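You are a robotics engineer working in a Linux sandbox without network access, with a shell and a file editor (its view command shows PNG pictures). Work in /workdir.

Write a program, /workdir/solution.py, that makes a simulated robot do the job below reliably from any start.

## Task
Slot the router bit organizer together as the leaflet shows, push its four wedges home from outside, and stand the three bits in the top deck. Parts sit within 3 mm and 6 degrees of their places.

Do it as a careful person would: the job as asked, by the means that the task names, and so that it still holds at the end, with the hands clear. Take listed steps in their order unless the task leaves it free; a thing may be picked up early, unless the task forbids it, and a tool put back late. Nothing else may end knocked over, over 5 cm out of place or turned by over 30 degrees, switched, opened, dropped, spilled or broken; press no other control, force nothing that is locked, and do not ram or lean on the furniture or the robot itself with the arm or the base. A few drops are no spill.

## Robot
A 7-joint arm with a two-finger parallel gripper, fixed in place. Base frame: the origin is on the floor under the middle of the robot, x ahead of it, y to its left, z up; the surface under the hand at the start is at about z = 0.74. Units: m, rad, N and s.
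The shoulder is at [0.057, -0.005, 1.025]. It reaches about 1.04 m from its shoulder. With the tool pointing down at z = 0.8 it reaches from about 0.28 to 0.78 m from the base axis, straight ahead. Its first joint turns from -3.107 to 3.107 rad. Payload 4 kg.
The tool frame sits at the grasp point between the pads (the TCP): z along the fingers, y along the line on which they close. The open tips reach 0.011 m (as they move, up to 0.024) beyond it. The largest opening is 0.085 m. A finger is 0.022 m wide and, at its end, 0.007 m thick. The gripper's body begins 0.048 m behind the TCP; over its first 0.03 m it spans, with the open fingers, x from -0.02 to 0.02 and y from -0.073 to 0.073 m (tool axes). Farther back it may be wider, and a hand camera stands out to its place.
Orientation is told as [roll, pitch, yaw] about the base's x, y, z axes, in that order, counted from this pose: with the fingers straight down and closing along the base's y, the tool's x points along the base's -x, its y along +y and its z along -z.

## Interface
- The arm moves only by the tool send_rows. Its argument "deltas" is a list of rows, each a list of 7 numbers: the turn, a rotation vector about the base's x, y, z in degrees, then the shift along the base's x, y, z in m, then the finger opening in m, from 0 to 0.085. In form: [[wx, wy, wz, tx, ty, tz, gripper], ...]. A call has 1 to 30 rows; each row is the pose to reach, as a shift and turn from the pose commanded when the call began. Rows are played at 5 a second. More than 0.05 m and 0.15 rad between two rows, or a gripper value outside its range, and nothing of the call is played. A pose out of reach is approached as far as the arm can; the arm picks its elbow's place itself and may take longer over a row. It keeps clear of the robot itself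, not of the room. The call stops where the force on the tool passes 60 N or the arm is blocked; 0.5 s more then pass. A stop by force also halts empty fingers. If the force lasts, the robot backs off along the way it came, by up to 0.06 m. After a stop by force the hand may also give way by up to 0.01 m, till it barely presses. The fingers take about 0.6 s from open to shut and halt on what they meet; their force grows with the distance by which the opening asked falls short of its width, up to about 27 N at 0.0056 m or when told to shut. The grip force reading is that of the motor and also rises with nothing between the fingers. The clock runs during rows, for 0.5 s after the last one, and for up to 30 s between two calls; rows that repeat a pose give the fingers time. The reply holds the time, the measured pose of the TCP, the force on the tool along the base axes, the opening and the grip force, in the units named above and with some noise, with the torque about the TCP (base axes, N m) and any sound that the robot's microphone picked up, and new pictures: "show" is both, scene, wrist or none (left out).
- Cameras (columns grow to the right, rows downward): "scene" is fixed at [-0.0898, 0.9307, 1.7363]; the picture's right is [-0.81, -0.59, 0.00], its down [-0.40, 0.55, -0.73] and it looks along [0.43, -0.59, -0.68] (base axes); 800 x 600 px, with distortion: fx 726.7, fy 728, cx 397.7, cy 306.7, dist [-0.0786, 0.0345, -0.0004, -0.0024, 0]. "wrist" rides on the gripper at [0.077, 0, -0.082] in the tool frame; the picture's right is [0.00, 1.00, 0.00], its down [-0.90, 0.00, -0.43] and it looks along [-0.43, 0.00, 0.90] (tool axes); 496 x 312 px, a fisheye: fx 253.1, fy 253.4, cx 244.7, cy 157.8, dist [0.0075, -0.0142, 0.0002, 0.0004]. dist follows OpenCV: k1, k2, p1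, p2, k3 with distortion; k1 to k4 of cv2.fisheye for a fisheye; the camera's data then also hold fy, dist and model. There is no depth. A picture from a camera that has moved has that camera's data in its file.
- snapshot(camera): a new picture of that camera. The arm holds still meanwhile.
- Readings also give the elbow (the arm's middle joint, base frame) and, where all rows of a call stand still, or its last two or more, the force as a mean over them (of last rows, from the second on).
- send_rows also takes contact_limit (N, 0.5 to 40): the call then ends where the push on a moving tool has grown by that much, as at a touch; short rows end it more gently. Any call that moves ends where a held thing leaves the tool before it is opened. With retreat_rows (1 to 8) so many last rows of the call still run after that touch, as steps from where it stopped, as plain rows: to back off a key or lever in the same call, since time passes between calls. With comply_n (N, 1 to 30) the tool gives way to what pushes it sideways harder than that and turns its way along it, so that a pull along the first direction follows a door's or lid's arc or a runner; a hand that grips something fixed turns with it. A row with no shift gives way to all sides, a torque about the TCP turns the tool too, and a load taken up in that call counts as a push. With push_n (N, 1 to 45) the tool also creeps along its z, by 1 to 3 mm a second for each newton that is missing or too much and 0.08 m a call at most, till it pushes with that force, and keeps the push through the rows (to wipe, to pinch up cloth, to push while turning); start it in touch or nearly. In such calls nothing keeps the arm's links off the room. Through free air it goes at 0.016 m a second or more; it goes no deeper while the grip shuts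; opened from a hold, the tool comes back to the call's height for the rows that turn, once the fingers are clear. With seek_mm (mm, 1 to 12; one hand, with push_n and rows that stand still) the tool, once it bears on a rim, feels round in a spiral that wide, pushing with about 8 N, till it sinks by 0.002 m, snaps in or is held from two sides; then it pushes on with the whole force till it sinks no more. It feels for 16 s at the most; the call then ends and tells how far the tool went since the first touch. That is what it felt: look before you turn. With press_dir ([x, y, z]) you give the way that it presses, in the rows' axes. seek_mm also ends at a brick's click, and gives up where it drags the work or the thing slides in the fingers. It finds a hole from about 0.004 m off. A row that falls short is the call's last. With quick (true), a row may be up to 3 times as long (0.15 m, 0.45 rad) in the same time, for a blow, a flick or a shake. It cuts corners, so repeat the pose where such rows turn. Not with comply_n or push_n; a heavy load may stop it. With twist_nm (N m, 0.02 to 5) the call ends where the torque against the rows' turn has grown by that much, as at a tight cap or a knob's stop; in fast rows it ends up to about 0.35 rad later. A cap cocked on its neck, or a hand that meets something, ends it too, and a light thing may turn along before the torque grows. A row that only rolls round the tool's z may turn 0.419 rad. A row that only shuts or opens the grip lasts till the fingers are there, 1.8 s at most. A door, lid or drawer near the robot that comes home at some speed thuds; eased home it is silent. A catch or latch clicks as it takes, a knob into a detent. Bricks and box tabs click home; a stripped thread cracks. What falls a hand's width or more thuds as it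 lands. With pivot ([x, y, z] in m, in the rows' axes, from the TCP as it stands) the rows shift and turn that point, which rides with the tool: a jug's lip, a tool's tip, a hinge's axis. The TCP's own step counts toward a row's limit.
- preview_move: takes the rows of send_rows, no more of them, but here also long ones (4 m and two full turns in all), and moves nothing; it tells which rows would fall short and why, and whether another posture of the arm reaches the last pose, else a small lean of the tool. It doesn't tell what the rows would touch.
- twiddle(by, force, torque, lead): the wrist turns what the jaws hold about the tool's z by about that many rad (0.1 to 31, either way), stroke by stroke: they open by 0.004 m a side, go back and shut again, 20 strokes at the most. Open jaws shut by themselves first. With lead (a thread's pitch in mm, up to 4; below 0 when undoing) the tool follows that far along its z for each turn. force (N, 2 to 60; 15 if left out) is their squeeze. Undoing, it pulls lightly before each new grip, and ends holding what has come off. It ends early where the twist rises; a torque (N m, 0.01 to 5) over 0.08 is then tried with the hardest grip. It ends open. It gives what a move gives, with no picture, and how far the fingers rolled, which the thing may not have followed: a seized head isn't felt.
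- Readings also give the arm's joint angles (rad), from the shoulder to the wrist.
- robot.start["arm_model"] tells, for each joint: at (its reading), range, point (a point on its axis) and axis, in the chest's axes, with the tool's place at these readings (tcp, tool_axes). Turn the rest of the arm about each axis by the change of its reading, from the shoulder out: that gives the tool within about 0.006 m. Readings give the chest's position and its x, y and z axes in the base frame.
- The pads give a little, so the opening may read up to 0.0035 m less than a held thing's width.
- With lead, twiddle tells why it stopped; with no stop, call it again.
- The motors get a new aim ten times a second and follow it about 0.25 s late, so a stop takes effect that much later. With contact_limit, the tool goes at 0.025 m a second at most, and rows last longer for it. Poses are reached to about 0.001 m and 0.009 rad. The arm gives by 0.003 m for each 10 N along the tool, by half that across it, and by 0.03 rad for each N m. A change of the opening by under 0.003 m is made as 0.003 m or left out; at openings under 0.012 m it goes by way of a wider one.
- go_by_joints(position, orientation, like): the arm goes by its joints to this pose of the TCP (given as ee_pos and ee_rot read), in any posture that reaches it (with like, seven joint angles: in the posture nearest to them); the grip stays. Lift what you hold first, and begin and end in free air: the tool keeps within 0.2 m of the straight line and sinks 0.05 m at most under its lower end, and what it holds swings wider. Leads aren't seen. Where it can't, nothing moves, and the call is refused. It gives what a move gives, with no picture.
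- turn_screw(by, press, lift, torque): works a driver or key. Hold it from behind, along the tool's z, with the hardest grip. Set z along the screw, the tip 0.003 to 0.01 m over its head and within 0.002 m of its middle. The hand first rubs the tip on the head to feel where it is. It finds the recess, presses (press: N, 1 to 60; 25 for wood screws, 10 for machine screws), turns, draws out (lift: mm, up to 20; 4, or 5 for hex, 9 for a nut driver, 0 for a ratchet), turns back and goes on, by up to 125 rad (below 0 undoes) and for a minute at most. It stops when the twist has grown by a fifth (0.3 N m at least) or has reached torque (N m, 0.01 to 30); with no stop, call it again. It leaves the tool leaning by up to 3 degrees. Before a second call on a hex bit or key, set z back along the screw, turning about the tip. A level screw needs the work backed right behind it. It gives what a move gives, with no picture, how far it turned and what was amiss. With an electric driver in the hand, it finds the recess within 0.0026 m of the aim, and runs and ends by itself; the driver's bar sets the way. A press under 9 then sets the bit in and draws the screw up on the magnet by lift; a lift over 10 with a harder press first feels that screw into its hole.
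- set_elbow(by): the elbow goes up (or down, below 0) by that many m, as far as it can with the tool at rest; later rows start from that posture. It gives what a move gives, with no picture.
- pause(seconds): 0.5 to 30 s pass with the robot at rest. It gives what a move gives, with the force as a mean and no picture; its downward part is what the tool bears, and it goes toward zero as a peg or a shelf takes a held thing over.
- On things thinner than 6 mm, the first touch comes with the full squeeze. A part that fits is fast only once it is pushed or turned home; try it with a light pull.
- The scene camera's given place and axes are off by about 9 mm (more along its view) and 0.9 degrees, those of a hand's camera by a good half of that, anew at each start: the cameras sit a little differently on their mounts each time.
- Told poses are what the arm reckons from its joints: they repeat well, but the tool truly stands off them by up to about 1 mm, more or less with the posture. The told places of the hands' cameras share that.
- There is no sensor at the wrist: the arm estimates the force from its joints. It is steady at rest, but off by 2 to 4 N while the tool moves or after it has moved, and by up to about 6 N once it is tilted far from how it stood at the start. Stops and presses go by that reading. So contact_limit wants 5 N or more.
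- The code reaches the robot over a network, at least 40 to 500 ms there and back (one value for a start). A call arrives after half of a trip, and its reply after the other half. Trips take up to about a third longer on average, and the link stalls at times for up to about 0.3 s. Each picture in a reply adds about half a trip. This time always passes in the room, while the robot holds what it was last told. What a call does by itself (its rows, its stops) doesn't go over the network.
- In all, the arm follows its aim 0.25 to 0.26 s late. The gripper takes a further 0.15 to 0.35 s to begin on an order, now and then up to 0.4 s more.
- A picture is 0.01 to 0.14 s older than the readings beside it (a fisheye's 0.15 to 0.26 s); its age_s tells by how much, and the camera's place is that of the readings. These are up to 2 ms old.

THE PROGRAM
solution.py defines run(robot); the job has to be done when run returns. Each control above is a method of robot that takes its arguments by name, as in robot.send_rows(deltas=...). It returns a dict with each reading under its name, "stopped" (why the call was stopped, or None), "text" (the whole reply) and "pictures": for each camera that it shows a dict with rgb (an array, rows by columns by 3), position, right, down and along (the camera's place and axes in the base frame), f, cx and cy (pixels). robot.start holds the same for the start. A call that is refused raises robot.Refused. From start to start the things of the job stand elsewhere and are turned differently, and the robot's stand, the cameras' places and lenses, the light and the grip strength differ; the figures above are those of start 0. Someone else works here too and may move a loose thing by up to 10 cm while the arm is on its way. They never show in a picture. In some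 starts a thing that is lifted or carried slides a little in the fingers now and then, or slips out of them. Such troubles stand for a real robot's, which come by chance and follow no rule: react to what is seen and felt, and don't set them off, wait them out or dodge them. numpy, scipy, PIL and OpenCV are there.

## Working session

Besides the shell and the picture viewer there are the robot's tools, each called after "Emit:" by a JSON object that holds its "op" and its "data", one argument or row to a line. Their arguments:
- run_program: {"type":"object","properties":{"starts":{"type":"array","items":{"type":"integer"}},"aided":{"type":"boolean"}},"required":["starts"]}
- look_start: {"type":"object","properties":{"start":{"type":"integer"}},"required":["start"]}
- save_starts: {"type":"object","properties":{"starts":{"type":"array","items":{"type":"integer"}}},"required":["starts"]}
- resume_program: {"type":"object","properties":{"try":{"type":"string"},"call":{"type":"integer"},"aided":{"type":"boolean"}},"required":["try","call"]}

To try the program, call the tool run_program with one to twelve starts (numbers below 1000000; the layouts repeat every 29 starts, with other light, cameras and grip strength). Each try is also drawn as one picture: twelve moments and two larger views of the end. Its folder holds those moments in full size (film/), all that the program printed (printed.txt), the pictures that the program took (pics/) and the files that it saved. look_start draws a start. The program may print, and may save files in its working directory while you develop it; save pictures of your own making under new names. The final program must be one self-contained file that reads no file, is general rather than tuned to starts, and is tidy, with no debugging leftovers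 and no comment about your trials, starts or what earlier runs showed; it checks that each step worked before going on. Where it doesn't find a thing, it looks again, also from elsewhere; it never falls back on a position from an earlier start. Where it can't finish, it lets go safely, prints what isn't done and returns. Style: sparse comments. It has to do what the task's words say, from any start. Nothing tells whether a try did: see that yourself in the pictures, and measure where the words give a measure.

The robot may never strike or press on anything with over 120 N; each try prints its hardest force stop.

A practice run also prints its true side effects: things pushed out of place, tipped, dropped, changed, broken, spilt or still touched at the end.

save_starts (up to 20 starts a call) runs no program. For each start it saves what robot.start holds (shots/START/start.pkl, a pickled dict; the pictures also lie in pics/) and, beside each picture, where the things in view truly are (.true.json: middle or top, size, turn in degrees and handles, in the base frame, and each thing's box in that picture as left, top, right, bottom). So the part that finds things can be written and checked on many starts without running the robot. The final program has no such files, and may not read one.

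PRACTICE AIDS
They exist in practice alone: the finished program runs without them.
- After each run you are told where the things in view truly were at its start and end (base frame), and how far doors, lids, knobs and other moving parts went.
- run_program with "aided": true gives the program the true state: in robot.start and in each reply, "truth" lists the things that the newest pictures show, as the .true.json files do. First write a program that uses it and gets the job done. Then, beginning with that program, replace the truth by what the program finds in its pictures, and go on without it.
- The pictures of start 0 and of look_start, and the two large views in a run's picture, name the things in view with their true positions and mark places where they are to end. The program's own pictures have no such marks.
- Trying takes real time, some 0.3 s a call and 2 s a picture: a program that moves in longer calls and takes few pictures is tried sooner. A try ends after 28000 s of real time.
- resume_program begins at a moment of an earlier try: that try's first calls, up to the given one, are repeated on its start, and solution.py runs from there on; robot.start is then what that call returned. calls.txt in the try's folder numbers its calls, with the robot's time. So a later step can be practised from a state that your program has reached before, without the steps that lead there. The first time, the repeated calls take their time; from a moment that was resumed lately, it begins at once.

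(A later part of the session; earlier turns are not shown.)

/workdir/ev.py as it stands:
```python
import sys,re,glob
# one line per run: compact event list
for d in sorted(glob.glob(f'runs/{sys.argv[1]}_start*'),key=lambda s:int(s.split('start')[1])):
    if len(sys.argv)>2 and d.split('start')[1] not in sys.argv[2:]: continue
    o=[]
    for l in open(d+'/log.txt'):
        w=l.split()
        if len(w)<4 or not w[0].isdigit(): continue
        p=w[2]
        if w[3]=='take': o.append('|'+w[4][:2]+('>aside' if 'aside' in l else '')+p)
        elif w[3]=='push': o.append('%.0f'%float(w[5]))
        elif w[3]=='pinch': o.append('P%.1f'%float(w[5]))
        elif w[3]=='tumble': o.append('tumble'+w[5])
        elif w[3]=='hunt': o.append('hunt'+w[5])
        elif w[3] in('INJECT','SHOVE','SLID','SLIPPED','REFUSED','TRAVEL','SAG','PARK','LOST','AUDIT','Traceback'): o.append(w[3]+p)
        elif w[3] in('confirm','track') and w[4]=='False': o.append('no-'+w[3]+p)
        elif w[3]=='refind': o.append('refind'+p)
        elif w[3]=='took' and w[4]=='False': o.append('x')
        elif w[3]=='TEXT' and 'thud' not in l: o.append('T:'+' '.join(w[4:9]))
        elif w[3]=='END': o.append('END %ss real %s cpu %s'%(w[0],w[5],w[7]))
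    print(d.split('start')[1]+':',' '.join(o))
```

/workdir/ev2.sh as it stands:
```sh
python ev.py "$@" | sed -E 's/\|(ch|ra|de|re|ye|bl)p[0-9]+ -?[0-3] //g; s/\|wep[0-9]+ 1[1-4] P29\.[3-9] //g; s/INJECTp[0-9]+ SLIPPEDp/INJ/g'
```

Emit:
{"op": "run_program", "data": {
  "starts": [166,167,168,169,170,171,172,173],
  "aided": true
}}

```text
start 166: the program ran to its end; ended at 2231 s after 892 calls; force stops 0; side effects: bits wedge3 on the floor; picture: runs/043_start166/film.png
truly, at the start (base frame, m): organizer floor middle [0.229, 0.466, 0.748], turned -126.0 degrees; stepped cheek middle [0.174, 0.591, 0.798], turned -45.0 degrees; stepped cheek middle [0.132, 0.634, 0.798], turned -45.0 degrees; notched rail middle [0.073, 0.66, 0.758], turned 46.0 degrees; drilled deck middle [0.427, 0.169, 0.746], turned 135.0 degrees; locking wedge middle [0.695, 0.166, 0.75], turned 28.0 degrees; locking wedge middle [0.336, 0.374, 0.752], turned 173.0 degrees; drilled deck middle [0.433, 0.26, 0.748], turned -43.0 degrees; locking wedge middle [0.483, 0.348, 0.752], turned 127.0 degrees; locking wedge middle [0.344, 0.15, 0.75], turned 117.0 degrees; red router bit middle [0.777, 0.264, 0.762], turned 130.0 degrees; yellow router bit middle [0.415, 0.469, 0.767], turned -120.0 degrees; blue router bit middle [0.467, 0.4, 0.768], turned 141.0 degrees
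truly, at the end (base frame, m): organizer floor middle [0.229, 0.466, 0.748], turned -126.0 degrees; stepped cheek middle [0.188, 0.403, 0.799], turned 54.0 degrees; stepped cheek middle [0.277, 0.525, 0.799], turned 54.0 degrees; notched rail middle [0.272, 0.435, 0.772], turned 54.0 degrees; drilled deck middle [0.204, 0.484, 0.83], turned -126.0 degrees; locking wedge middle [0.249, 0.547, 0.846], turned 54.0 degrees; locking wedge middle [0.207, 0.387, 0.812], turned -126.0 degrees; drilled deck middle [0.252, 0.45, 0.796], turned 54.0 degrees; locking wedge middle [0.298, 0.513, 0.812], turned 54.0 degrees; locking wedge middle [0.356, -0.586, 0.007], turned 70.0 degrees; red router bit middle [0.777, 0.264, 0.762], turned 130.0 degrees; yellow router bit middle [0.415, 0.469, 0.767], turned -120.0 degrees; blue router bit middle [0.467, 0.4, 0.768], turned 141.0 degrees
Stopped: the wedge lies where it cannot be gripped.
Not done: top wedge of the left cheek, red bit, yellow bit, blue bit

start 167: the program ran to its end; ended at 732 s after 415 calls; force stops 0; side effects: none; picture: runs/043_start167/film.png
truly, at the start (base frame, m): organizer floor middle [0.293, 0.43, 0.748], turned 134.0 degrees; stepped cheek middle [0.174, 0.591, 0.798], turned -45.0 degrees; stepped cheek middle [0.132, 0.634, 0.798], turned -45.0 degrees; notched rail middle [0.357, 0.621, 0.758], turned 136.0 degrees; drilled deck middle [0.492, 0.087, 0.746], turned -36.0 degrees; locking wedge middle [0.493, 0.231, 0.75], turned -91.0 degrees; locking wedge middle [0.507, 0.37, 0.752], turned -177.0 degrees; drilled deck middle [0.634, 0.136, 0.746], turned -57.0 degrees; locking wedge middle [0.44, 0.485, 0.751], turned -82.0 degrees; locking wedge middle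 [0.755, 0.165, 0.75], turned 125.0 degrees; red router bit middle [0.803, 0.197, 0.762], turned 52.0 degrees; yellow router bit middle [0.7, 0.398, 0.765], turned 81.0 degrees; blue router bit middle [0.534, 0.281, 0.766], turned 110.0 degrees; leaflet middle [0.548, 0.632, 0.873], turned -48.0 degrees
truly, at the end (base frame, m): organizer floor middle [0.293, 0.43, 0.748], turned 135.0 degrees; stepped cheek middle [0.238, 0.481, 0.798], turned -45.0 degrees; stepped cheek middle [0.344, 0.374, 0.798], turned -45.0 degrees; notched rail middle [0.256, 0.393, 0.772], turned 135.0 degrees; drilled deck middle [0.316, 0.452, 0.83], turned -45.0 degrees; locking wedge middle [0.328, 0.355, 0.812], turned -45.0 degrees; locking wedge middle [0.219, 0.466, 0.812], turned 135.0 degrees; drilled deck middle [0.274, 0.411, 0.796], turned -45.0 degrees; locking wedge middle [0.37, 0.397, 0.846], turned -45.0 degrees; locking wedge middle [0.261, 0.507, 0.846], turned 137.0 degrees; red router bit middle [0.286, 0.482, 0.83], turned 55.0 degrees; yellow router bit middle [0.316, 0.452, 0.833], turned 109.0 degrees; blue router bit middle [0.345, 0.422, 0.834], turned 139.0 degrees; leaflet middle [0.548, 0.632, 0.873], turned -48.0 degrees
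The organizer is built and the bits stand in it.

start 168: the program ran to its end; ended at 1007 s after 503 calls; force stops 0; side effects: none; picture: runs/043_start168/film.png
truly, at the start (base frame, m): organizer floor middle [0.176, 0.386, 0.748], turned -55.0 degrees; stepped cheek middle [0.139, 0.556, 0.798], turned -45.0 degrees; stepped cheek middle [0.097, 0.599, 0.798], turned -45.0 degrees; notched rail middle [0.11, 0.733, 0.758], turned -107.0 degrees; drilled deck middle [0.456, 0.078, 0.746], turned 117.0 degrees; locking wedge middle [0.435, 0.275, 0.752], turned 118.0 degrees; locking wedge middle [0.365, 0.398, 0.752], turned -43.0 degrees; drilled deck middle [0.616, 0.124, 0.746], turned 124.0 degrees; locking wedge middle [0.4, 0.329, 0.752], turned -25.0 degrees; locking wedge middle [0.429, 0.413, 0.752], turned 149.0 degrees; red router bit middle [0.54, 0.256, 0.762], turned -167.0 degrees; yellow router bit middle [0.669, 0.45, 0.765], turned 58.0 degrees; blue router bit middle [0.333, 0.233, 0.768], turned 148.0 degrees; leaflet middle [0.453, 0.631, 0.873], turned -47.0 degrees
truly, at the end (base frame, m): organizer floor middle [0.175, 0.385, 0.748], turned -55.0 degrees; stepped cheek middle [0.214, 0.321, 0.798], turned -56.0 degrees; stepped cheek middle [0.129, 0.445, 0.798], turned -56.0 degrees; notched rail middle [0.131, 0.355, 0.772], turned 125.0 degrees; drilled deck middle [0.2, 0.402, 0.83], turned 124.0 degrees; locking wedge middle [0.107, 0.433, 0.812], turned 124.0 degrees; locking wedge middle [0.195, 0.305, 0.812], turned -56.0 degrees; drilled deck middle [0.151, 0.369, 0.796], turned 124.0 degrees; locking wedge middle [0.245, 0.338, 0.846], turned -56.0 degrees; locking wedge middle [0.156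, 0.467, 0.846], turned 124.0 degrees; red router bit middle [0.176, 0.437, 0.83], turned 117.0 degrees; yellow router bit middle [0.2, 0.402, 0.833], turned -161.0 degrees; blue router bit middle [0.224, 0.368, 0.834], turned 168.0 degrees; leaflet middle [0.453, 0.631, 0.873], turned -47.0 degrees
The organizer is built and the bits stand in it.

start 169: the program ran to its end; ended at 1285 s after 663 calls; force stops 0; side effects: none; picture: runs/043_start169/film.png
truly, at the start (base frame, m): organizer floor middle [0.24, 0.509, 0.748], turned 128.0 degrees; stepped cheek middle [0.139, 0.627, 0.798], turned -45.0 degrees; stepped cheek middle [0.097, 0.669, 0.798], turned -45.0 degrees; notched rail middle [0.011, 0.723, 0.758], turned 87.0 degrees; drilled deck middle [0.389, 0.18, 0.746], turned -39.0 degrees; locking wedge middle [0.447, 0.475, 0.751], turned -111.0 degrees; locking wedge middle [0.655, 0.38, 0.75], turned 149.0 degrees; drilled deck middle [0.502, 0.183, 0.746], turned -48.0 degrees; locking wedge middle [0.389, 0.292, 0.75], turned 37.0 degrees; locking wedge middle [0.543, 0.239, 0.75], turned -86.0 degrees; red router bit middle [0.637, 0.458, 0.762], turned 14.0 degrees; yellow router bit middle [0.72, 0.414, 0.765], turned -18.0 degrees; blue router bit middle [0.698, 0.313, 0.766], turned -4.0 degrees
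truly, at the end (base frame, m): organizer floor middle [0.24, 0.509, 0.748], turned 127.0 degrees; stepped cheek middle [0.191, 0.567, 0.798], turned -52.0 degrees; stepped cheek middle [0.283, 0.448, 0.798], turned -52.0 degrees; notched rail middle [0.198, 0.477, 0.772], turned -53.0 degrees; drilled deck middle [0.264, 0.529, 0.83], turned -52.0 degrees; locking wedge middle [0.17, 0.553, 0.812], turned 128.0 degrees; locking wedge middle [0.311, 0.467, 0.846], turned -52.0 degrees; drilled deck middle [0.218, 0.492, 0.796], turned -52.0 degrees; locking wedge middle [0.218, 0.59, 0.846], turned 127.0 degrees; locking wedge middle [0.265, 0.431, 0.812], turned -53.0 degrees; red router bit middle [0.24, 0.562, 0.83], turned 45.0 degrees; yellow router bit middle [0.264, 0.529, 0.833], turned 30.0 degrees; blue router bit middle [0.29, 0.495, 0.834], turned 150.0 degrees
The organizer is built and the bits stand in it.

start 170: the program ran to its end; ended at 1130 s after 492 calls; force stops 0; side effects: none; picture: runs/043_start170/film.png
truly, at the start (base frame, m): organizer floor middle [0.285, 0.467, 0.748], turned 48.0 degrees; stepped cheek middle [0.139, 0.627, 0.798], turned -45.0 degrees; stepped cheek middle [0.097, 0.669, 0.798], turned -45.0 degrees; notched rail middle [-0.004, 0.705, 0.758], turned -165.0 degrees; drilled deck middle [0.471, 0.081, 0.746], turned -67.0 degrees; locking wedge middle [0.454, 0.477, 0.751], turned -156.0 degrees; locking wedge middle [0.412, 0.349, 0.752], turned -161.0 degrees; drilled deck middle [0.511, 0.206, 0.746], turned -48.0 degrees; locking wedge middle [0.276, 0.257, 0.75], turned -160.0 degrees; locking wedge middle [0.511, 0.444, 0.75], turned -124.0 degrees; red router bit middle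 [0.637, 0.431, 0.762], turned 159.0 degrees; yellow router bit middle [0.686, 0.238, 0.765], turned -172.0 degrees; blue router bit middle [0.507, 0.291, 0.766], turned 125.0 degrees
truly, at the end (base frame, m): organizer floor middle [0.287, 0.465, 0.748], turned 47.0 degrees; stepped cheek middle [0.239, 0.408, 0.798], turned 47.0 degrees; stepped cheek middle [0.341, 0.518, 0.798], turned 47.0 degrees; notched rail middle [0.326, 0.43, 0.772], turned 47.0 degrees; drilled deck middle [0.264, 0.487, 0.83], turned 47.0 degrees; locking wedge middle [0.255, 0.39, 0.812], turned -133.0 degrees; locking wedge middle [0.36, 0.503, 0.812], turned 47.0 degrees; drilled deck middle [0.307, 0.446, 0.796], turned 47.0 degrees; locking wedge middle [0.317, 0.543, 0.846], turned 47.0 degrees; locking wedge middle [0.212, 0.43, 0.846], turned -134.0 degrees; red router bit middle [0.237, 0.456, 0.83], turned -177.0 degrees; yellow router bit middle [0.265, 0.487, 0.833], turned -125.0 degrees; blue router bit middle [0.293, 0.517, 0.834], turned 157.0 degrees; leaflet middle [0.586, 0.633, 0.873], turned -44.0 degrees
The organizer is built and the bits stand in it.

start 171: the program ran to its end; ended at 919 s after 503 calls; force stops 0; side effects: none; picture: runs/043_start171/film.png
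truly, at the start (base frame, m): organizer floor middle [0.35, 0.491, 0.748], turned -45.0 degrees; stepped cheek middle [0.174, 0.662, 0.798], turned -45.0 degrees; stepped cheek middle [0.132, 0.705, 0.798], turned -45.0 degrees; notched rail middle [0.153, 0.456, 0.758], turned 127.0 degrees; drilled deck middle [0.503, 0.105, 0.746], turned 128.0 degrees; locking wedge middle [0.473, 0.533, 0.751], turned -152.0 degrees; locking wedge middle [0.541, 0.41, 0.75], turned 114.0 degrees; drilled deck middle [0.591, 0.249, 0.746], turned 48.0 degrees; locking wedge middle [0.261, 0.368, 0.75], turned 56.0 degrees; locking wedge middle [0.747, 0.252, 0.75], turned 99.0 degrees; red router bit middle [0.3, 0.332, 0.762], turned 162.0 degrees; yellow router bit middle [0.584, 0.348, 0.765], turned -170.0 degrees; blue router bit middle [0.707, 0.194, 0.766], turned 131.0 degrees
truly, at the end (base frame, m): organizer floor middle [0.35, 0.491, 0.748], turned -45.0 degrees; stepped cheek middle [0.294, 0.542, 0.798], turned -45.0 degrees; stepped cheek middle [0.401, 0.436, 0.798], turned -45.0 degrees; notched rail middle [0.313, 0.455, 0.772], turned 135.0 degrees; drilled deck middle [0.372, 0.514, 0.83], turned 135.0 degrees; locking wedge middle [0.427, 0.459, 0.846], turned -45.0 degrees; locking wedge middle [0.275, 0.526, 0.812], turned 135.0 degrees; drilled deck middle [0.33, 0.472, 0.796], turned 135.0 degrees; locking wedge middle [0.385, 0.417, 0.812], turned -45.0 degrees; locking wedge middle [0.317, 0.569, 0.846], turned 130.0 degrees; red router bit middle [0.343, 0.543, 0.83], turned 172.0 degrees; yellow router bit middle [0.373, 0.514, 0.833], turned -176.0 degrees; blue router bit middle [0.402, 0.484, 0.834], turned 176.0 degrees; leaflet middle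 [0.479, 0.764, 0.873], turned -55.0 degrees
The organizer is built and the bits stand in it.

start 172: the program ran to its end; ended at 2621 s after 999 calls; force stops 0; side effects: bits wedge1 on the floor; picture: runs/043_start172/film.png
truly, at the start (base frame, m): organizer floor middle [0.492, 0.2, 0.748], turned -71.0 degrees; stepped cheek middle [0.491, 0.395, 0.798], turned -90.0 degrees; stepped cheek middle [0.491, 0.455, 0.798], turned -90.0 degrees; notched rail middle [0.514, 0.58, 0.758], turned -156.0 degrees; drilled deck middle [0.341, -0.151, 0.746], turned -87.0 degrees; locking wedge middle [0.329, 0.156, 0.75], turned -59.0 degrees; locking wedge middle [0.461, 0.028, 0.752], turned -23.0 degrees; drilled deck middle [0.474, -0.143, 0.746], turned -117.0 degrees; locking wedge middle [0.537, 0.023, 0.752], turned -46.0 degrees; locking wedge middle [0.66, 0.11, 0.75], turned 97.0 degrees; red router bit middle [0.628, 0.228, 0.762], turned 73.0 degrees; yellow router bit middle [0.705, -0.126, 0.765], turned -9.0 degrees; blue router bit middle [0.751, -0.109, 0.766], turned 11.0 degrees
truly, at the end (base frame, m): organizer floor middle [0.491, 0.199, 0.748], turned -71.0 degrees; stepped cheek middle [0.464, 0.269, 0.799], turned -71.0 degrees; stepped cheek middle [0.512, 0.127, 0.799], turned -71.0 degrees; notched rail middle [0.442, 0.182, 0.772], turned 109.0 degrees; drilled deck middle [0.521, 0.209, 0.83], turned -71.0 degrees; locking wedge middle [0.546, 0.136, 0.846], turned -71.0 degrees; locking wedge middle [-0.191, 0.578, 0.006], turned -178.0 degrees; drilled deck middle [0.465, 0.19, 0.796], turned -71.0 degrees; locking wedge middle [0.49, 0.116, 0.812], turned -70.0 degrees; locking wedge middle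 [0.44, 0.264, 0.812], turned 109.0 degrees; red router bit middle [0.628, 0.228, 0.762], turned 73.0 degrees; yellow router bit middle [0.705, -0.126, 0.765], turned -9.0 degrees; blue router bit middle [0.751, -0.109, 0.766], turned 11.0 degrees
Stopped: the wedge lies where it cannot be gripped.
Not done: top wedge of the left cheek, red bit, yellow bit, blue bit

start 173: the program ran to its end; ended at 742 s after 404 calls; force stops 0; side effects: none; picture: runs/043_start173/film.png
truly, at the start (base frame, m): organizer floor middle [0.437, -0.003, 0.748], turned -89.0 degrees; stepped cheek middle [0.491, 0.245, 0.798], turned -90.0 degrees; stepped cheek middle [0.491, 0.305, 0.798], turned -90.0 degrees; notched rail middle [0.536, 0.404, 0.758], turned -160.0 degrees; drilled deck middle [0.367, -0.353, 0.746], turned -85.0 degrees; locking wedge middle [0.563, 0.074, 0.752], turned 38.0 degrees; locking wedge middle [0.753, -0.316, 0.75], turned 123.0 degrees; drilled deck middle [0.488, -0.276, 0.746], turned -85.0 degrees; locking wedge middle [0.577, 0.148, 0.752], turned 160.0 degrees; locking wedge middle [0.557, -0.471, 0.75], turned 55.0 degrees; red router bit middle [0.738, -0.2, 0.762], turned -154.0 degrees; yellow router bit middle [0.552, -0.364, 0.765], turned 123.0 degrees; blue router bit middle [0.637, -0.01, 0.766], turned -173.0 degrees; leaflet middle [0.811, 0.118, 0.873], turned -82.0 degrees
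truly, at the end (base frame, m): organizer floor middle [0.436, -0.004, 0.748], turned -90.0 degrees; stepped cheek middle [0.432, 0.071, 0.798], turned -90.0 degrees; stepped cheek middle [0.433, -0.079, 0.798], turned -90.0 degrees; notched rail middle [0.383, -0.004, 0.772], turned 90.0 degrees; drilled deck middle [0.467, -0.004, 0.83], turned -90.0 degrees; locking wedge middle [0.466, 0.074, 0.846], turned 90.0 degrees; locking wedge middle [0.467, -0.081, 0.846], turned -90.0 degrees; drilled deck middle [0.408, -0.003, 0.796], turned -90.0 degrees; locking wedge middle [0.408, -0.081, 0.812], turned -90.0 degrees; locking wedge middle [0.407, 0.074, 0.812], turned 90.0 degrees; red router bit middle [0.467, 0.038, 0.83], turned -139.0 degrees; yellow router bit middle [0.467, -0.003, 0.833], turned 176.0 degrees; blue router bit middle [0.467, -0.046, 0.834], turned -173.0 degrees; leaflet middle [0.811, 0.118, 0.873], turned -82.0 degrees
The organizer is built and the bits stand in it.
```

```bash
cd /workdir && sh ev2.sh 043 | sed -E 's/ real.*//' | cut -c1-420; for s in 166 172; do grep -n "INJECT\|SLIPPED" -B1 runs/043_start$s/log.txt | tail -7 | cut -c1-150; done; grep -n "wedge of\|pinch\|push\|INJECT\|refind" runs/043_start171/log.txt | grep -v FILL | tail -32 | cut -c1-150
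```

```text
166: |chp9 SLIDp14 -3 SLIDp16 |chp18 INJ22 hunt0.28 hunt0.58 refindp28 |rap37 SLIDp42 SLIDp43 -4 |wep74 no-confirmp76 no-confirmp76 refindp79 x |wep79 INJ83 refindp86 |we>asidep86 |we>asidep91 INJ95 no-trackp98 refindp98 |we>asidep98 |wep127 INJ131 tumble0.07 tumble0.23 tumble0.34 tumble0.23 tumble0.23 tumble0.19 tumble0.24 tumble0.23 refindp170 tumble0.27 tumble0.34 tumble0.34 REFUSEDp188 REFUSEDp190 tumble0.1 REFUS
167: |wep78 INJ82 refindp85 |rep111 INJ115 refindp118 |re>asidep118 |re>asidep123 SLIDp128 AUDITp137 END 732s
168: |dep36 SLIDp41 0 |rep86 INJ90 refindp93 |re>asidep93 |re>asidep98 INJ102 no-trackp105 refindp105 |re>asidep105 |re>asidep110 |rep115 SLIPPEDp119 no-trackp122 refindp122 |re>asidep122 |yep145 INJ149 refindp152 AUDITp152 END 1007s
169: |rap27 INJ31 hunt0.26 REFUSEDp36 hunt0.73 refindp37 |ra>asidep37 |ra>asidep42 |rap47 INJ51 hunt0.73 refindp54 |ra>asidep54 SLIPPEDp58 hunt0.23 hunt0.79 refindp64 |ra>asidep64 x |ra>asidep66 SLIDp71 |ra>asidep71 |blp135 INJ139 refindp142 |bl>asidep142 |bl>asidep147 INJ151 refindp154 |bl>asidep154 INJ158 refindp161 |bl>asidep161 INJ165 refindp168 |bl>asidep168 SLIDp173 AUDITp200 END 1285s
170: |chp18 12 12 1 |rap27 SLIDp32 -2 |re>asidep104 |re>asidep109 no-confirmp110 refindp113 x |re>asidep113 INJ117 refindp120 |re>asidep120 |rep125 INJ129 refindp132 |re>asidep132 |re>asidep137 AUDITp151 END 1130s
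171: |dep45 6 6 6 6 SLIDp52 |wep62 x |wep66 no-confirmp69 no-confirmp69 x |we>asidep77 |wep90 no-confirmp93 no-confirmp93 x |we>asidep93 |yep106 INJ110 refindp113 |ye>asidep113 |ye>asidep118 |rep141 INJ145 refindp148 AUDITp157 END 919s
172: |chp18 SLIDp23 1 |rap27 SLIDp32 -2 |dep36 SLIPPEDp40 hunt0.57 refindp43 |wep61 12 P30.0 |wep69 INJ73 refindp76 |we>asidep76 no-confirmp77 no-confirmp77 tumble0.09 refindp92 x refindp111 |we>asidep111 no-confirmp112 no-confirmp112 tumble0.06 tumble0.27 tumble0.13 tumble0.24 tumble0.17 tumble0.28 refindp151 x tumble0.23 tumble0.32 tumble0.28 tumble0.25 tumble0.24 tumble0.15 refindp190 tumble0.33 refindp196 tumble0
173: |yep95 INJ99 refindp102 |ye>asidep102 INJ106 refindp109 |ye>asidep109 AUDITp132 END 742s
255:534 c264 p95   INJECT 14 23
256:538 c265 p95    SLIPPED F [-1.5  0.9 -0.4]
--
358-808 c401 p131  took True opening 11.5
359:808 c401 p131   INJECT 5 26
360-811 c402 p131   TEXT heard: thud, thud
361:811 c402 p131    SLIPPED F [ 2.3 -0.7 -0.9]
105-236 c107 p40   TEXT heard: thud
106:236 c107 p40    SLIPPED F [ 0.6  0.4 -0.2]
--
207-456 c215 p73  took True opening 11.5
208:456 c215 p73   INJECT 26 30
209:463 c216 p73    SLIPPED F [-0.9  1.4  0.2]
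81:170 c88 p33    push short -0.49 off [ 0.02  0.39 -0.49] rot [ 0.04 -0.12 -0.04] F [1.7 0.6 6.8]
110:210 c111 p42    push short 0.27 off [-0.29  0.4   0.27] rot [ 0.09 -0.01 -0.07] F [ 0.9 -0.8  6.4]
140:248 c134 p51    push short 5.51 off [-0.1  -0.33  5.51] rot [-0.02  0.13  0.2 ] F [ 1.2 -0.6  0.4]
142:256 c136 p51    push short 5.51 off [-0.03 -0.12  5.51] rot [-0.02  0.13  0.09] F [-0.6  0.2  1.4]
144:264 c138 p51    push short 5.51 off [0.14 0.03 5.51] rot [-0.02  0.07  0.03] F [-0.4 -0.4  1.5]
146:272 c140 p51    push short 5.51 off [0.4  0.07 5.51] rot [0.09 0.13 0.09] F [0.9 0.2 1. ]
159:278 c146 p54  take wedge [541. 410. 750.] cost 0.1 lean 2 open 30/24 seat [17.5  0.  27.1] -> lower wedge of the left cheek
175:314 c166 p60    push short 12.35 off [-12.35  -0.29   0.73] rot [0.05 0.3  0.17] F [-0.3  0.2  1.2]
182:335 c177 p62    pinch opening 29.6 F [ 0.3 -0.2  2.3]
183:338 c179 p62    adopt lower wedge of the left cheek astray 1.05 short -0.4 F [ 0.  -1.1  0.5]
185:338 c179 p62  take wedge [260. 368. 750.] cost 0.8 lean 1 open 30/24 seat [17.5  0.  27.1] -> lower wedge of the right cheek
195:355 c191 p66  take wedge [473. 533. 750.] cost 2.7 lean 7 open 30/24 seat [18.6  0.  28.2] -> lower wedge of the right cheek
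207:382 c205 p69  take wedge [260. 368. 749.] cost 3.1 lean 17 open 30/24 seat [23.4  0.  32.1] -> lower wedge of the right cheek
223:420 c225 p75    push short 11.52 off [11.52  0.08  0.69] rot [ 0.05 -0.23  0.04] F [ 2.2 -1.3  1.2]
230:442 c236 p77    pinch opening 29.6 F [1.8 0.1 2.2]
231:446 c238 p77    adopt lower wedge of the right cheek astray 1.05 short -0.4 F [ 1.4  0.4 -0.2]
243:475 c255 p82  take wedge [609. 116. 750.] cost 0.0 lean 0 open 30/24 seat [17.5  0.  27. ] -> top wedge of the left cheek
258:501 c271 p88    push short 12.28 off [-12.28  -0.09   0.24] rot [-0.05 -0.1   0.05] F [-0.5  1.5  0.4]
265:523 c282 p90    pinch opening 29.6 F [-0.6  0.   1.8]
266:527 c284 p90    adopt top wedge of the left cheek astray 0.3 short -0.4 F [ 1.6  0.  -1. ]
268:527 c284 p90  take wedge [472. 533. 750.] cost 5.7 lean 7 open 30/24 seat [18.6  0.  28.2] -> top wedge of the right cheek
291:595 c318 p98  take wedge [609. 116. 750.] cost 0.1 lean 0 open 30/24 seat [17.5  0.  27. ] -> top wedge of the right cheek
306:618 c334 p104    push short 11.98 off [11.98  0.35  0.4 ] rot [ 0.25 -0.04 -0.08] F [ 0.1 -1.   0.4]
313:640 c345 p106    pinch opening 29.6 F [ 1.9 -2.   2. ]
314:643 c347 p106    adopt top wedge of the right cheek astray 0.83 short -0.4 F [ 0.9 -0.6 -0.5]
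325:660 c358 p110   INJECT 13 20
330:684 c370 p113   refind yellow bit True [227. 439. 749.] [-0.    1.    0.04]
372:789 c423 p129    push short 0.66 off [-0.11  0.3   0.66] rot [0.07 0.12 0.01] F [-1.1 -2.2  7.6]
402:831 c448 p138    push short 0.62 off [0.21 0.11 0.62] rot [-0.26  0.14 -0.18] F [-1.3 -1.7  7.8]
423:854 c465 p145   INJECT 0 16
427:868 c474 p148   refind red bit True [298. 333. 762.] [-0.01 -0.01  1.  ]
446:900 c490 p154    push short 0.55 off [1.35 0.02 0.55] rot [-0.2  -0.07  0.17] F [ 0.2 -1.5  7.8]
```

```bash
cd /workdir && ls && wc -l src/*.py && ls runs | tail -5 && cat build.py
```

```text
au.py
bt.py
bt2.py
bt3.py
build.py
ca.py
cal0.npy
cal0.py
cal0b.npy
cb.py
cb0.pkl
cb1.pkl
cg.py
chk.py
colours.pkl
cr.py
crops.py
dev.py
dims.py
dims2.py
dr.py
dr2.py
e.py
e1.py
e2.py
e3.py
e4.py
e5.py
ed.py
ev.py
ev2.sh
ex2.py
ex3.py
ex4.py
fails.pkl
fe.py
geo.py
gs.py
hb.py
hb2.py
held.py
hook.py
inject.py
k0.py
lg.sh
log.txt
m1.py
maps.py
mont.py
nc.py
o1.txt
o2.txt
o3.txt
o4.txt
p1.py
p2.py
p3.py
p4.py
p5.py
p6.py
pics
pl.py
pl2.py
pl3.py
pl4.py
probe.py
pz.py
q1.py
q2.py
q3.py
q4.py
q5.py
q6.py
q7.py
r1.py
raw.py
red.pkl
res.py
resume_state.py
rf.py
rt.py
runs
rv.py
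sb.py
sg.sh
sheet.py
shots
show.py
sm.py
sm2.py
solution.py
solution_v20.py
src
src_v13
src_v14
src_v15
src_v16
src_v17
src_v18
src_v19
src_v20
src_v21
src_v22
src_v23
start0
sv.py
t1.py
t2.py
t3.py
t4.py
t5.py
t6.py
tk.py
tr.py
tw.py
v
zs.py
    81 src/a_base.py
   142 src/b_shapes.py
    72 src/c_camera.py
   211 src/d_fit.py
    81 src/e_parts.py
   255 src/f_find.py
   163 src/f_hunt.py
   143 src/g_arm.py
   298 src/h_plan.py
   836 src/j_job.py
  2282 total
043_start169
043_start170
043_start171
043_start172
043_start173
import ast,glob,sys
def clean(text):
    lines=text.split('\n'); drop=set()
    for n in ast.walk(ast.parse(text)):
        if isinstance(n,ast.Expr) and isinstance(n.value,ast.Call) and ast.unparse(n.value.func)=='self.note': drop|=set(range(n.lineno-1,n.end_lineno))
        if isinstance(n,ast.FunctionDef) and n.name=='note': drop|=set(range(n.lineno-1,n.end_lineno+1))
    return '\n'.join(l for i,l in enumerate(lines) if i not in drop)
s=''.join((clean if f.endswith('j_job.py') and not sys.argv[1:] else str)(open(f).read()) for f in sorted(glob.glob('/workdir/src/[a-y]_*.py')))
for f in sys.argv[1:]: s+='\n\n'+open(f).read()
open('/workdir/solution.py','w').write(s)
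```

```bash
cd /workdir && python build.py && awk 'length>120' solution.py | wc -l && python -c "import solution" && cat src/j_job.py | head -430
```

```text
0


# ---------------------------------------------------------------- the job

class Failed(Exception):
    """The job can't go on."""


class Slipped(Exception):
    """The part is no longer between the fingers."""


# What setting a part down and taking it again adds to a plan's cost.
REGRIP = 2.0
# From a wedge's end to the inner face of its post, once it is home.
PINCHED = 0.030
# Prior spreads of fits: three shifts, then three turns.
SIZES = np.repeat([MM, DEG], 3)
IN_HAND = SIZES * [0.8, 0.4, 1.5, 0.25, 0.4, 0.25]
GRIPPED = SIZES * [0.4, 0.4, 0.5, 0.25, 0.4, 0.25]
SLIDING = SIZES * [0.4, 0.4, 1.5, 0.25, 0.4, 0.25]
PIVOTING = SIZES * [0.5, 0.4, 0.5, 0.25, 1.0, 0.25]
AT_REST = SIZES * [0.8, 0.8, 0.5, 0.25, 0.25, 0.3]
PUSHED = SIZES * [3.2, 3.2, 0.5, 0.25, 0.25, 1.5]
PLAY = SIZES * [0.4, 0.4, 0.2, 0.1, 0.15, 0.3]
ASIDE = [(side * y, back) for y, back in ((0.055, 0.11), (0.04, 0.08), (0.03, BACK)) for side in (1, -1)]
# The moves that flat pads leave to a part between them.
IN_PLANE = np.array([1, 0, 1, 0, 1, 0])


def on_mat(T):
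    return flat(*T[:2, 3], TABLE + 13.7 * MM, heading(T))


def downward(hand):
    """The turn about the closing axis from the fingers' direction to straight down."""
    return np.arctan2(-hand[2, 0], -hand[2, 2])


def fit_mount(floor, views, guess):
    """The floor plate's pose and the camera's mount, fitted from a guess at the mount, with their score."""
    first = views[0]
    first.mount[:] = guess
    seen = floor.at(on_mat(first.pose @ inverse(first.told) @ floor.pose))
    fit = Fit([seen], [SIZES * [10, 10, 0.5, 0.3, 0.3, 3]], views, mount_spreads=SIZES * [4, 4, 7, 0.6, 0.6, 0.6],
              reaches=(10, 8, 5, 3, 2, 1.5))
    return (fit.matched / (fit.sighted + 4)).min(), (seen.pose, first.mount.copy())


class Job:
    def __init__(self, robot):
        self.robot, self.arm = robot, Arm(robot)
        self.mount = np.zeros(6)
        self.colour = np.array([130.0, 155.0, 130.0])
        self.steps = leaflet_steps()
        self.slots = [slot for step in self.steps for slot in step]
        self.floor = self.fallen = None
        self.held = self.seat = self.seeming = self.lean = None
        self.loose, self.scenery, self.letdowns, self.unseen = [], [], [], []
        self.plan = Plan((-0.5, -1.0), (1.05, 1.0), 0.004)
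        self.area = self.bare = None

    @property
    def built(self):
        return [self.floor] + [slot.body for slot in self.slots if slot.body] if self.floor else []

    @property
    def bodies(self):
        return self.built + self.loose + self.scenery

    def besides(self, *bodies):
        return [other for other in self.bodies if other not in bodies]

    def note(self, *a, **k):
        pass

    # ------------------------------------------------------------ looking

    def look(self):
        view = View(self.robot.snapshot(camera='wrist')['pictures']['wrist'], self.mount)
        view.hand = self.arm.pose
        view.covers = [hand_body(view.hand, self.arm.opening, self.held is not None)]
        colour = bench_colour(view)
        self.colour = self.colour if colour is None else colour
        view.tints = tints(view, self.colour)
        return view

    def cruise(self, T, opening):
        """Follow a route to a pose in free air, round whatever is known to be in the way."""
        arm = self.arm
        opening = arm.grip if opening is None or self.held else opening
        load = (self.held.at(self.seat), self.plan.inland(self.area)) if self.held else ()
        poses = plan_route(Room(self.bodies), arm.aim, arm.joints[6], T, max(opening, arm.opening), *load) + [T] * 2
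        arrived = arm.follow(poses, np.where(np.arange(len(poses)) < min(3, len(poses) - 2), arm.grip, opening))
        self.check_hold()
        return arrived

    def travel(self, T, opening=None):
        """Go to a pose in free air; where the elbow strays or the arm falls short, it's set right high up."""
        arm = self.arm
        for attempt in range(4):
            if self.cruise(T, opening) and (attempt or abs(arm.joints[2]) < 0.6):
                return True
            if arm.stopped:
                arm.nudge(0.04 * EZ)
            elif self.cruise(aloft(arm.aim), opening) or arm.pose[2, 3] > 0.96:
                arm.jump(aloft(T))
            self.check_hold()
        return False

    def vantage(self, point, distance, spin, lean):
        """A hand pose from which the camera has the point before it, clear of the fingers."""
        azimuth = np.arctan2(point[1], point[0] - SHOULDER[0])
        T = hand_pose((0, 0, 0), azimuth + spin - np.pi, lean)
        sight = rotation(-EY * 19 * DEG) @ EZ
        T[:3, 3] = point - T[:3, :3] @ (distance * sight + LENS)
        return unpolar(reachable(polar(T, spin)))

    def views_of(self, point, distance, count=3):
        """Pictures of a point from different sides."""
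        views, side = [], self.side
        for spin, lean in [(side, -15 * DEG), (0, 10 * DEG), (-side, -15 * DEG)][:count]:
            for more in (0, 0.04, 0.08, 0.14):
                T = self.vantage(point, distance + more, spin, lean)
                if posture(T)[1] > 0.05 and Room(self.bodies).hand_gap([T], OPEN, 0.03) > 0.025:
                    if self.travel(T, OPEN):
                        views.append(self.look())
                    break
        return views

    @property
    def side(self):
        return QUARTER if self.arm.joints[6] > 0 else -QUARTER

    def scan(self, radius=0.48, height=1.04):
        """Pictures all along the bench."""
        scene = View(self.robot.start['pictures']['scene'], np.zeros(6))
        colour = bench_colour(scene)
        scene.tints = tints(scene, self.colour if colour is None else colour)
        seen = scene.on_level(np.argwhere(membership(scene, 'bench')[::6, ::6] > 0.5)[:, ::-1] * 6.0, TABLE) - SHOULDER
        seen = seen[np.hypot(seen[:, 0], seen[:, 1]) < 0.85]
        first, last = np.percentile(np.arctan2(seen[:, 1], seen[:, 0]), [1, 99]) if len(seen) > 100 else (-1.2, 1.4)
        azimuths = np.linspace(first + 0.12, last - 0.12, max(6, int((last - first) / 0.36)))
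        now = polar(self.arm.pose, 0)[0]
        views, side = [], self.side
        for azimuth in azimuths if abs(now - first) < abs(now - last) else azimuths[::-1]:
            if self.travel(unpolar([azimuth, radius, height, side / 6, 0, side]), OPEN):
                views.append(self.look())
        return views

    def region(self, around, radius):
        """A plan and the part of it to search: round a point or else the bench, less where finds came to nothing."""
        plan, allowed = self.plan, self.area
        if radius < 0.5:
            plan = Plan(around[:2] - radius - 0.1, around[:2] + radius + 0.1, 0.004)
            allowed = np.linalg.norm(plan.xy - around[:2], axis=-1) < radius
        misses = sum(np.linalg.norm(plan.xy - place[:2], axis=-1) < 0.022 for place in self.letdowns)
        return plan, allowed & (misses < 2)

    def seek(self, body, views, count=1, around=None, radius=1.0, grounds=(TABLE + MM,)):
        """Up to count bodies like this one in the views."""
        found, region = [], self.region(around, radius)
        for score, seen in search(body, views, self.besides(body), *region, 2 * count + 1, grounds):
            if score > body.least and all(np.linalg.norm(seen.middle - other.middle) > 0.012 for other in found):
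                level_spin(seen)
                found.append(seen)
        return found[:count]

    def survey(self):
        views = self.scan()
        green = self.plan.mosaic(views, [membership(view, 'bench') for view in views], TABLE) > 0.5
        area = ndimage.binary_erosion(bench_area(green), iterations=3)
        area &= np.linalg.norm(self.plan.xy - SHOULDER[:2], axis=-1) < 0.92
        self.plan, self.area, self.bare = self.plan.cropped(area, green)
        found = self.seek(part('floor'), views) or self.seek(part('floor', least=FAINT), self.scan(0.56, 1.1))
        if not found:
            raise Failed('the floor plate was not found')
        self.floor = found[0]
        self.scenery = self.seek(part('leaflet'), views)
        views += self.calibrate()
        self.stock(views)

    def calibrate(self):
        """Find the hand camera's true mount from views of the floor plate from three sides."""
        for attempt in range(4):
            views = self.views_of(self.floor.middle, 0.26 + 0.015 * attempt)
            if len(views) == 3:
                score, (T, mount) = best_pair(fit_mount(self.floor, views, np.r_[x, y, 0, 0, 0, 0] * MM)
                                              for x, y in itertools.product(range(-8, 9, 4), repeat=2))
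                if score > 0.55:
                    self.floor.pose, self.mount[:] = T, mount
                    return views
            self.mount[:] = 0
            self.floor = (self.seek(self.floor, views[:1], 1, self.floor.middle, 0.25)
                          or self.seek(self.floor, self.scan()) or [self.floor])[0]
        raise Failed('the floor plate could not be measured')

    def stock(self, views):
        """Find the rack, the parts and the other things on the bench."""
        self.scenery = []
        racked = group([part('rack')] + [part('cheek', shift(x, 0, 0.014)) for x in (-0.03, 0.03)])
        for rack in self.seek(racked, views) or self.seek(racked, views + self.scan(0.56, 1.1)):
            T = flat(*rack.pose[:2, 3], TABLE, heading(rack.pose))
            self.scenery.append(part('rack', T))
            self.loose += [part('cheek', T @ shift(x, 0, 0.014)) for x in (-0.03, 0.03)]
        for kind in ('deck', 'rail', 'block', 'leaflet', *BITS, 'wedge'):
            count = sum(slot.kind == kind for slot in self.slots)
            (self.loose if count else self.scenery).extend(self.seek(part(kind), views, max(count, 1)))
        if self.floor.pose[:2, 1] @ self.floor.pose[:2, 3] < 0:
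            self.floor.pose = self.floor.pose @ turn(EZ, np.pi)

    def confirm(self, body, views, others=(), recent=1, least=0.27):
        """Refine a loose body in close views, trying other poses too; False if the recent ones don't show it.

        Less is asked for a body that a search has found unmoved, since a plate seen edge-on shows little.
        """
        known, last = self.besides(body), slice(-recent, None)
        lift, tilt = (0.7 * MM, DEG) if body.settled else (2 * MM, 3 * DEG)
        fits = [Fit([seen], [resting(seen, lift, tilt)], views, known, reaches=(6, 4, 2.5, 1.5))
                for seen in map(body.at, [body.pose, *others])]
        fit = max(fits, key=lambda each: each.mean(each.clarity) + 0.04 * (each is fits[0]))
        seen, colour = fit.bodies[0], 0.8
        if body.kind in COLOURS and recent == 1:
            colour = overlap(seen, views[last], [evidence(views[-1], body.kind, known)])
        score = fit.mean(fit.clarity, 2, last) * (1 + colour) / 2
        self.note('conf', s=np.r_[score, fit.mean(fit.weakest, 2, last), colour, fits.index(fit)] / 1e3)
        if score < least or not body.steady and (score < 0.37 or fit.mean(fit.weakest, 2, last) < 0.15):
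            return len(views) > recent and self.confirm(body, views[last], recent=recent)
        body.pose = seen.pose
        level_spin(body)
        return True

    def locate(self, body, views, around, radius):
        """The body as it lies in the views, on the bench or on other things, or None; a doubtful find adds views."""
        if body.radius > 0.05:
            score, seen = hunt(body, views, self.bodies, around, radius)
            self.note('hunt', s=score / 1e3)
            if 0.2 < score < 0.52:
                views += self.views_of(seen.middle, 0.28)
                score, seen = hunt(body, views, self.bodies, seen.middle, 0.15)
                self.note('hunt', s=score / 1e3)
            if score > body.least:
                return seen
        if body.kind in COLOURS:
            levels = [TABLE + MM] + [TABLE + z * MM for z in (13, 62, 96)]
            for grounds in (levels[:1], levels):
                for seen in self.seek(body, views, 1, around, radius, grounds):
                    return self.challenge(seen, views) if body.radius < 0.05 else seen
        return self.rummage(body, views, around, radius) if body.radius < 0.05 else None

    def challenge(self, seen, views):
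        """The find of a small part, or else a pose, turned any way, that explains a doubtful find better."""
        images = [evidence(view, seen.kind, self.bodies, on_top=True) for view in views]
        score = rate(seen.at(seen.pose), views, images, self.bodies)
        if score < 0.68:
            _, seen = best_pair([(score + 0.05, seen), tumble(seen, views, images, self.bodies, painted(seen).middle)])
            level_spin(seen)
        return seen

    def rummage(self, body, views, around, radius):
        """A small part, however it lies, from a closer look at the likeliest patches of its colour, or None."""
        images = [evidence(view, body.kind, self.bodies, on_top=True) for view in views]
        for centre in patches(views, images, *self.region(around, radius), 2 if len(views) < 5 else 3):
            close = self.views_of(centre, 0.22)
            for seen in self.seek(body, close, 1, centre, 0.04) if len(close) > 1 else []:
                return self.challenge(seen, close)
            images = [evidence(view, body.kind, self.bodies, on_top=True) for view in close]
            for point in patches(close, images, *self.region(centre, 0.04), 1) if len(close) > 1 else []:
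                score, seen = tumble(body, close, images, self.bodies, point)
                self.note('tumble', s=score / 1e3, at=point)
                if score > body.least:
                    level_spin(seen)
                    return seen
            self.letdowns.append(centre)
        return None

    def refind(self, body):
        """Look for a body round where it was, then all over the bench; it is loose again if it is found."""
        self.loose = [other for other in self.loose if other is not body]
        around = np.r_[body.middle[:2], TABLE]
        views = self.views_of(around, 0.3)
        self.track(views)
        seen = self.locate(body, views, around, 0.27)
        if not seen and body.kind == 'cheek' and views:
            seen = self.confirm(body, views, lookalikes(body), recent=len(views)) and body
        for radius, stand in ((0.4, (0.48, 1.04)), (1.0, (0.6, 1.0))):
            if not seen:
                views = views[:3] + self.scan(*stand)
                seen = self.locate(body, views, around, radius)
        if seen:
            body.steady = body.radius > 0.05 and np.linalg.norm(seen.middle - body.middle) < 2 * MM
            body.pose, body.views = seen.pose, views
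            self.loose.append(body)
        return bool(seen)

    def track(self, views, focus=(), shoved=False):
        """Refit the organizer as a whole, then the parts in focus within their play."""
        others = self.loose + self.scenery + ([self.held] if self.held else [])
        whole = group(self.built)

        def attempt(start, spreads, reaches, doubt):
            fit = Fit([whole.at(start)], [spreads], views, others, reaches=reaches, anchors=[on_mat(start)])
            return fit.mean(fit.weakest, 20) - doubt, fit.bodies[0].pose

        if not views:
            return False
        trials = [attempt(whole.pose, AT_REST, (2.5, 1.5), 0), attempt(whole.pose, PUSHED, (8, 5, 3, 1.5), 0.08)]
        if max(score for score, _ in trials) < (0.6 if shoved else 0.4):
            trials += [attempt(shift(x, y) @ whole.pose, PUSHED, (8, 5, 3, 1.5), 0.12)
                       for x, y in itertools.product(np.linspace(-0.018, 0.018, 5), repeat=2)]
        if max(score for score, _ in trials) < 0.4:
            trials += [attempt(shift(x, y) @ whole.pose @ turn(EZ, yaw * DEG), PUSHED, (8, 5, 3, 1.5), 0.12)
                       for yaw in (-5, 5) for x, y in itertools.product((-0.009, 0, 0.009), repeat=2)]
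        score, T = best_pair(trials)
        self.note('trk', s=np.array([trials[0][0], score, len(trials)]) / 1e3)
        if score < (0.27 if shoved else 0.38):
            return False
        self.carry_along(T)
        if focus:
            Fit([slot.body for slot in focus], [PLAY] * len(focus), views, others + self.built, reaches=(2.5, 1.5),
                anchors=[self.frame(slot) @ slot.place for slot in focus])
        return True

    def carry_along(self, T):
        """Take the floor plate to be at T, with all that is built on it."""
        change = T @ inverse(self.floor.pose)
        for body in self.built:
            body.pose = change @ body.pose

    def relocate(self):
        """Find the organizer again after it has been shifted; the views that show it."""
        views = self.views_of(self.floor.middle, 0.3)
        if not self.track(views):
            score, seen = hunt(self.floor, views + self.scan(), self.loose + self.scenery, self.floor.middle, 0.3)
            T = min((on_mat(seen.pose) @ half for half in HALF_TURNS), key=lambda T: apart(T, self.floor.pose)[1])
            self.carry_along(T if score > 0.3 else self.floor.pose)
            views = self.views_of(self.floor.middle, 0.3)
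            if not self.track(views):
                raise Failed('the organizer was lost from sight')
        return views

    def frame(self, slot):
        """The floor plate's pose as the places that this slot bears on tell it."""
        if not slot.parents:
            return self.floor.pose
        points = np.array([np.r_[parent.place[0, 3] if len(slot.parents) > 1 else slot.place[0, 3], slot.place[1:3, 3]]
                           for parent in slot.parents])
        back = inverse(self.floor.pose)
        true = np.array([apply(back @ parent.body.pose @ inverse(parent.place), point)
                         for parent, point in zip(slot.parents, points)])
        yaw = np.arctan2(*(true[-1] - true[0])[1::-1]) if len(points) > 1 else 0
        return self.floor.pose @ flat(*true.mean(0), yaw) @ pose(-points.mean(0))

    # ------------------------------------------------------------ holding

    def check_hold(self):
        if self.held:
            self.held.pose = self.arm.pose @ self.seat
            if self.arm.opening < 0.005 or 'left the tool' in (self.arm.stopped or ''):
                raise Slipped(f'the {self.held.kind} slipped')

    def fit_held(self, view, seat, spreads, frame=np.eye(4)):
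        """How clearly the held part shows near a seat, and its change from there (tool frame)."""
        solids = [Placed(solid, inverse(frame) @ seat) for solid in self.held.solids]
        held = Body(self.held.kind, solids, view.hand @ frame)
        fit = Fit([held], [spreads], [view], self.built, reaches=(4, 2.5, 1.5))
        return fit.clarity[0, 0], inverse(view.hand) @ held.pose @ inverse(frame)

    def watch_hold(self, view, pushed=False):
        """Follow the part where it has slid down the pads, or turned on them under a push; False if it's not made out.

        A wedge shows too little between the fingers; its height is felt instead.
        """
        if self.held.kind == 'wedge':
            return True
        large, now = self.held.radius > 0.05, downward(view.hand)
        pads = shift(z=0.012)
        starts = [(pads, np.eye(4), GRIPPED, 0.02 if pushed else 0.06)]
        starts += [(pads @ turn(EY, lean), shift(z=slide * MM), SLIDING, 0)
                   for slide in range(3, 49 if large else 16, 3)
                   for lean in np.linspace(now, self.lean, 1 + int(abs(now - self.lean) / 0.25))]
        starts += [(pads, turn(EY, angle * DEG), PIVOTING, 0) for angle in range(-14, 15, 2) if pushed and large]
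        trials = []
        for frame, move, spreads, bonus in starts:
            start = frame @ move @ inverse(frame)
            score, change = self.fit_held(view, start @ self.seeming, spreads, frame)
            trials.append((score + bonus, twist(untwist(change @ start) * IN_PLANE)))
        score, change = best_pair(trials)
        self.note('inhand', d=untwist(change) / SIZES / 1e3, s=np.array([trials[0][0], score]) / 1e3)
        if score > SURE and moved(change @ self.seat, self.seat, self.held) > 1.8 * MM:
            self.note('SLID')
            self.seat, self.seeming = change @ self.seat, change @ self.seeming
        self.check_hold()
        return score > SURE

    def stand_off(self, T, opening, offsets):
        """Go to the first free one of some places beside and behind a hand pose."""
        room = Room(self.bodies)
        stands = [(T @ shift(y=y, z=-back), width) for y, back in offsets for width in (OPEN, max(0.06, opening))]
        free = (stand for stand in stands
                if posture(stand[0])[1] > 0.1 and room.hand_gap(stand[:1], stand[1], 0.01) > 0.007)
        return self.travel(*next(free, (backed(T, BACK), opening)))

    def approach(self, body, grasp):
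        """Look at a body from the side and from above; the views, or None if it has to be planned for anew.

        One view doesn't tell the place of a body that leans, so those in which it was found are kept.
        """
        planned, views = body.pose, [] if body.settled else body.views
        for offsets in (ASIDE, [(0, BACK)]):
            if not self.stand_off(body.pose @ grasp.seat, grasp.opening, offsets):
                return None
            views.append(self.look())
            if not self.confirm(body, views, lookalikes(body)):
                self.letdowns.append(body.middle)
                self.refind(body)
                return None
            if moved(planned, body.pose, body) > 0.008 or apart(planned, body.pose)[1] > 6 * DEG:
                return None
        return views

    def reach_in(self, T, opening):
        arm = self.arm
        arm.fingers(opening)
        if arm.glide(backed(T, 0.03), contact_limit=10):
            arm.glide(T, 0.005, contact_limit=8)
        return apart(arm.pose, T)[0] < 3 * MM

    def back_out(self, opening):
        self.arm.fingers(opening)
```

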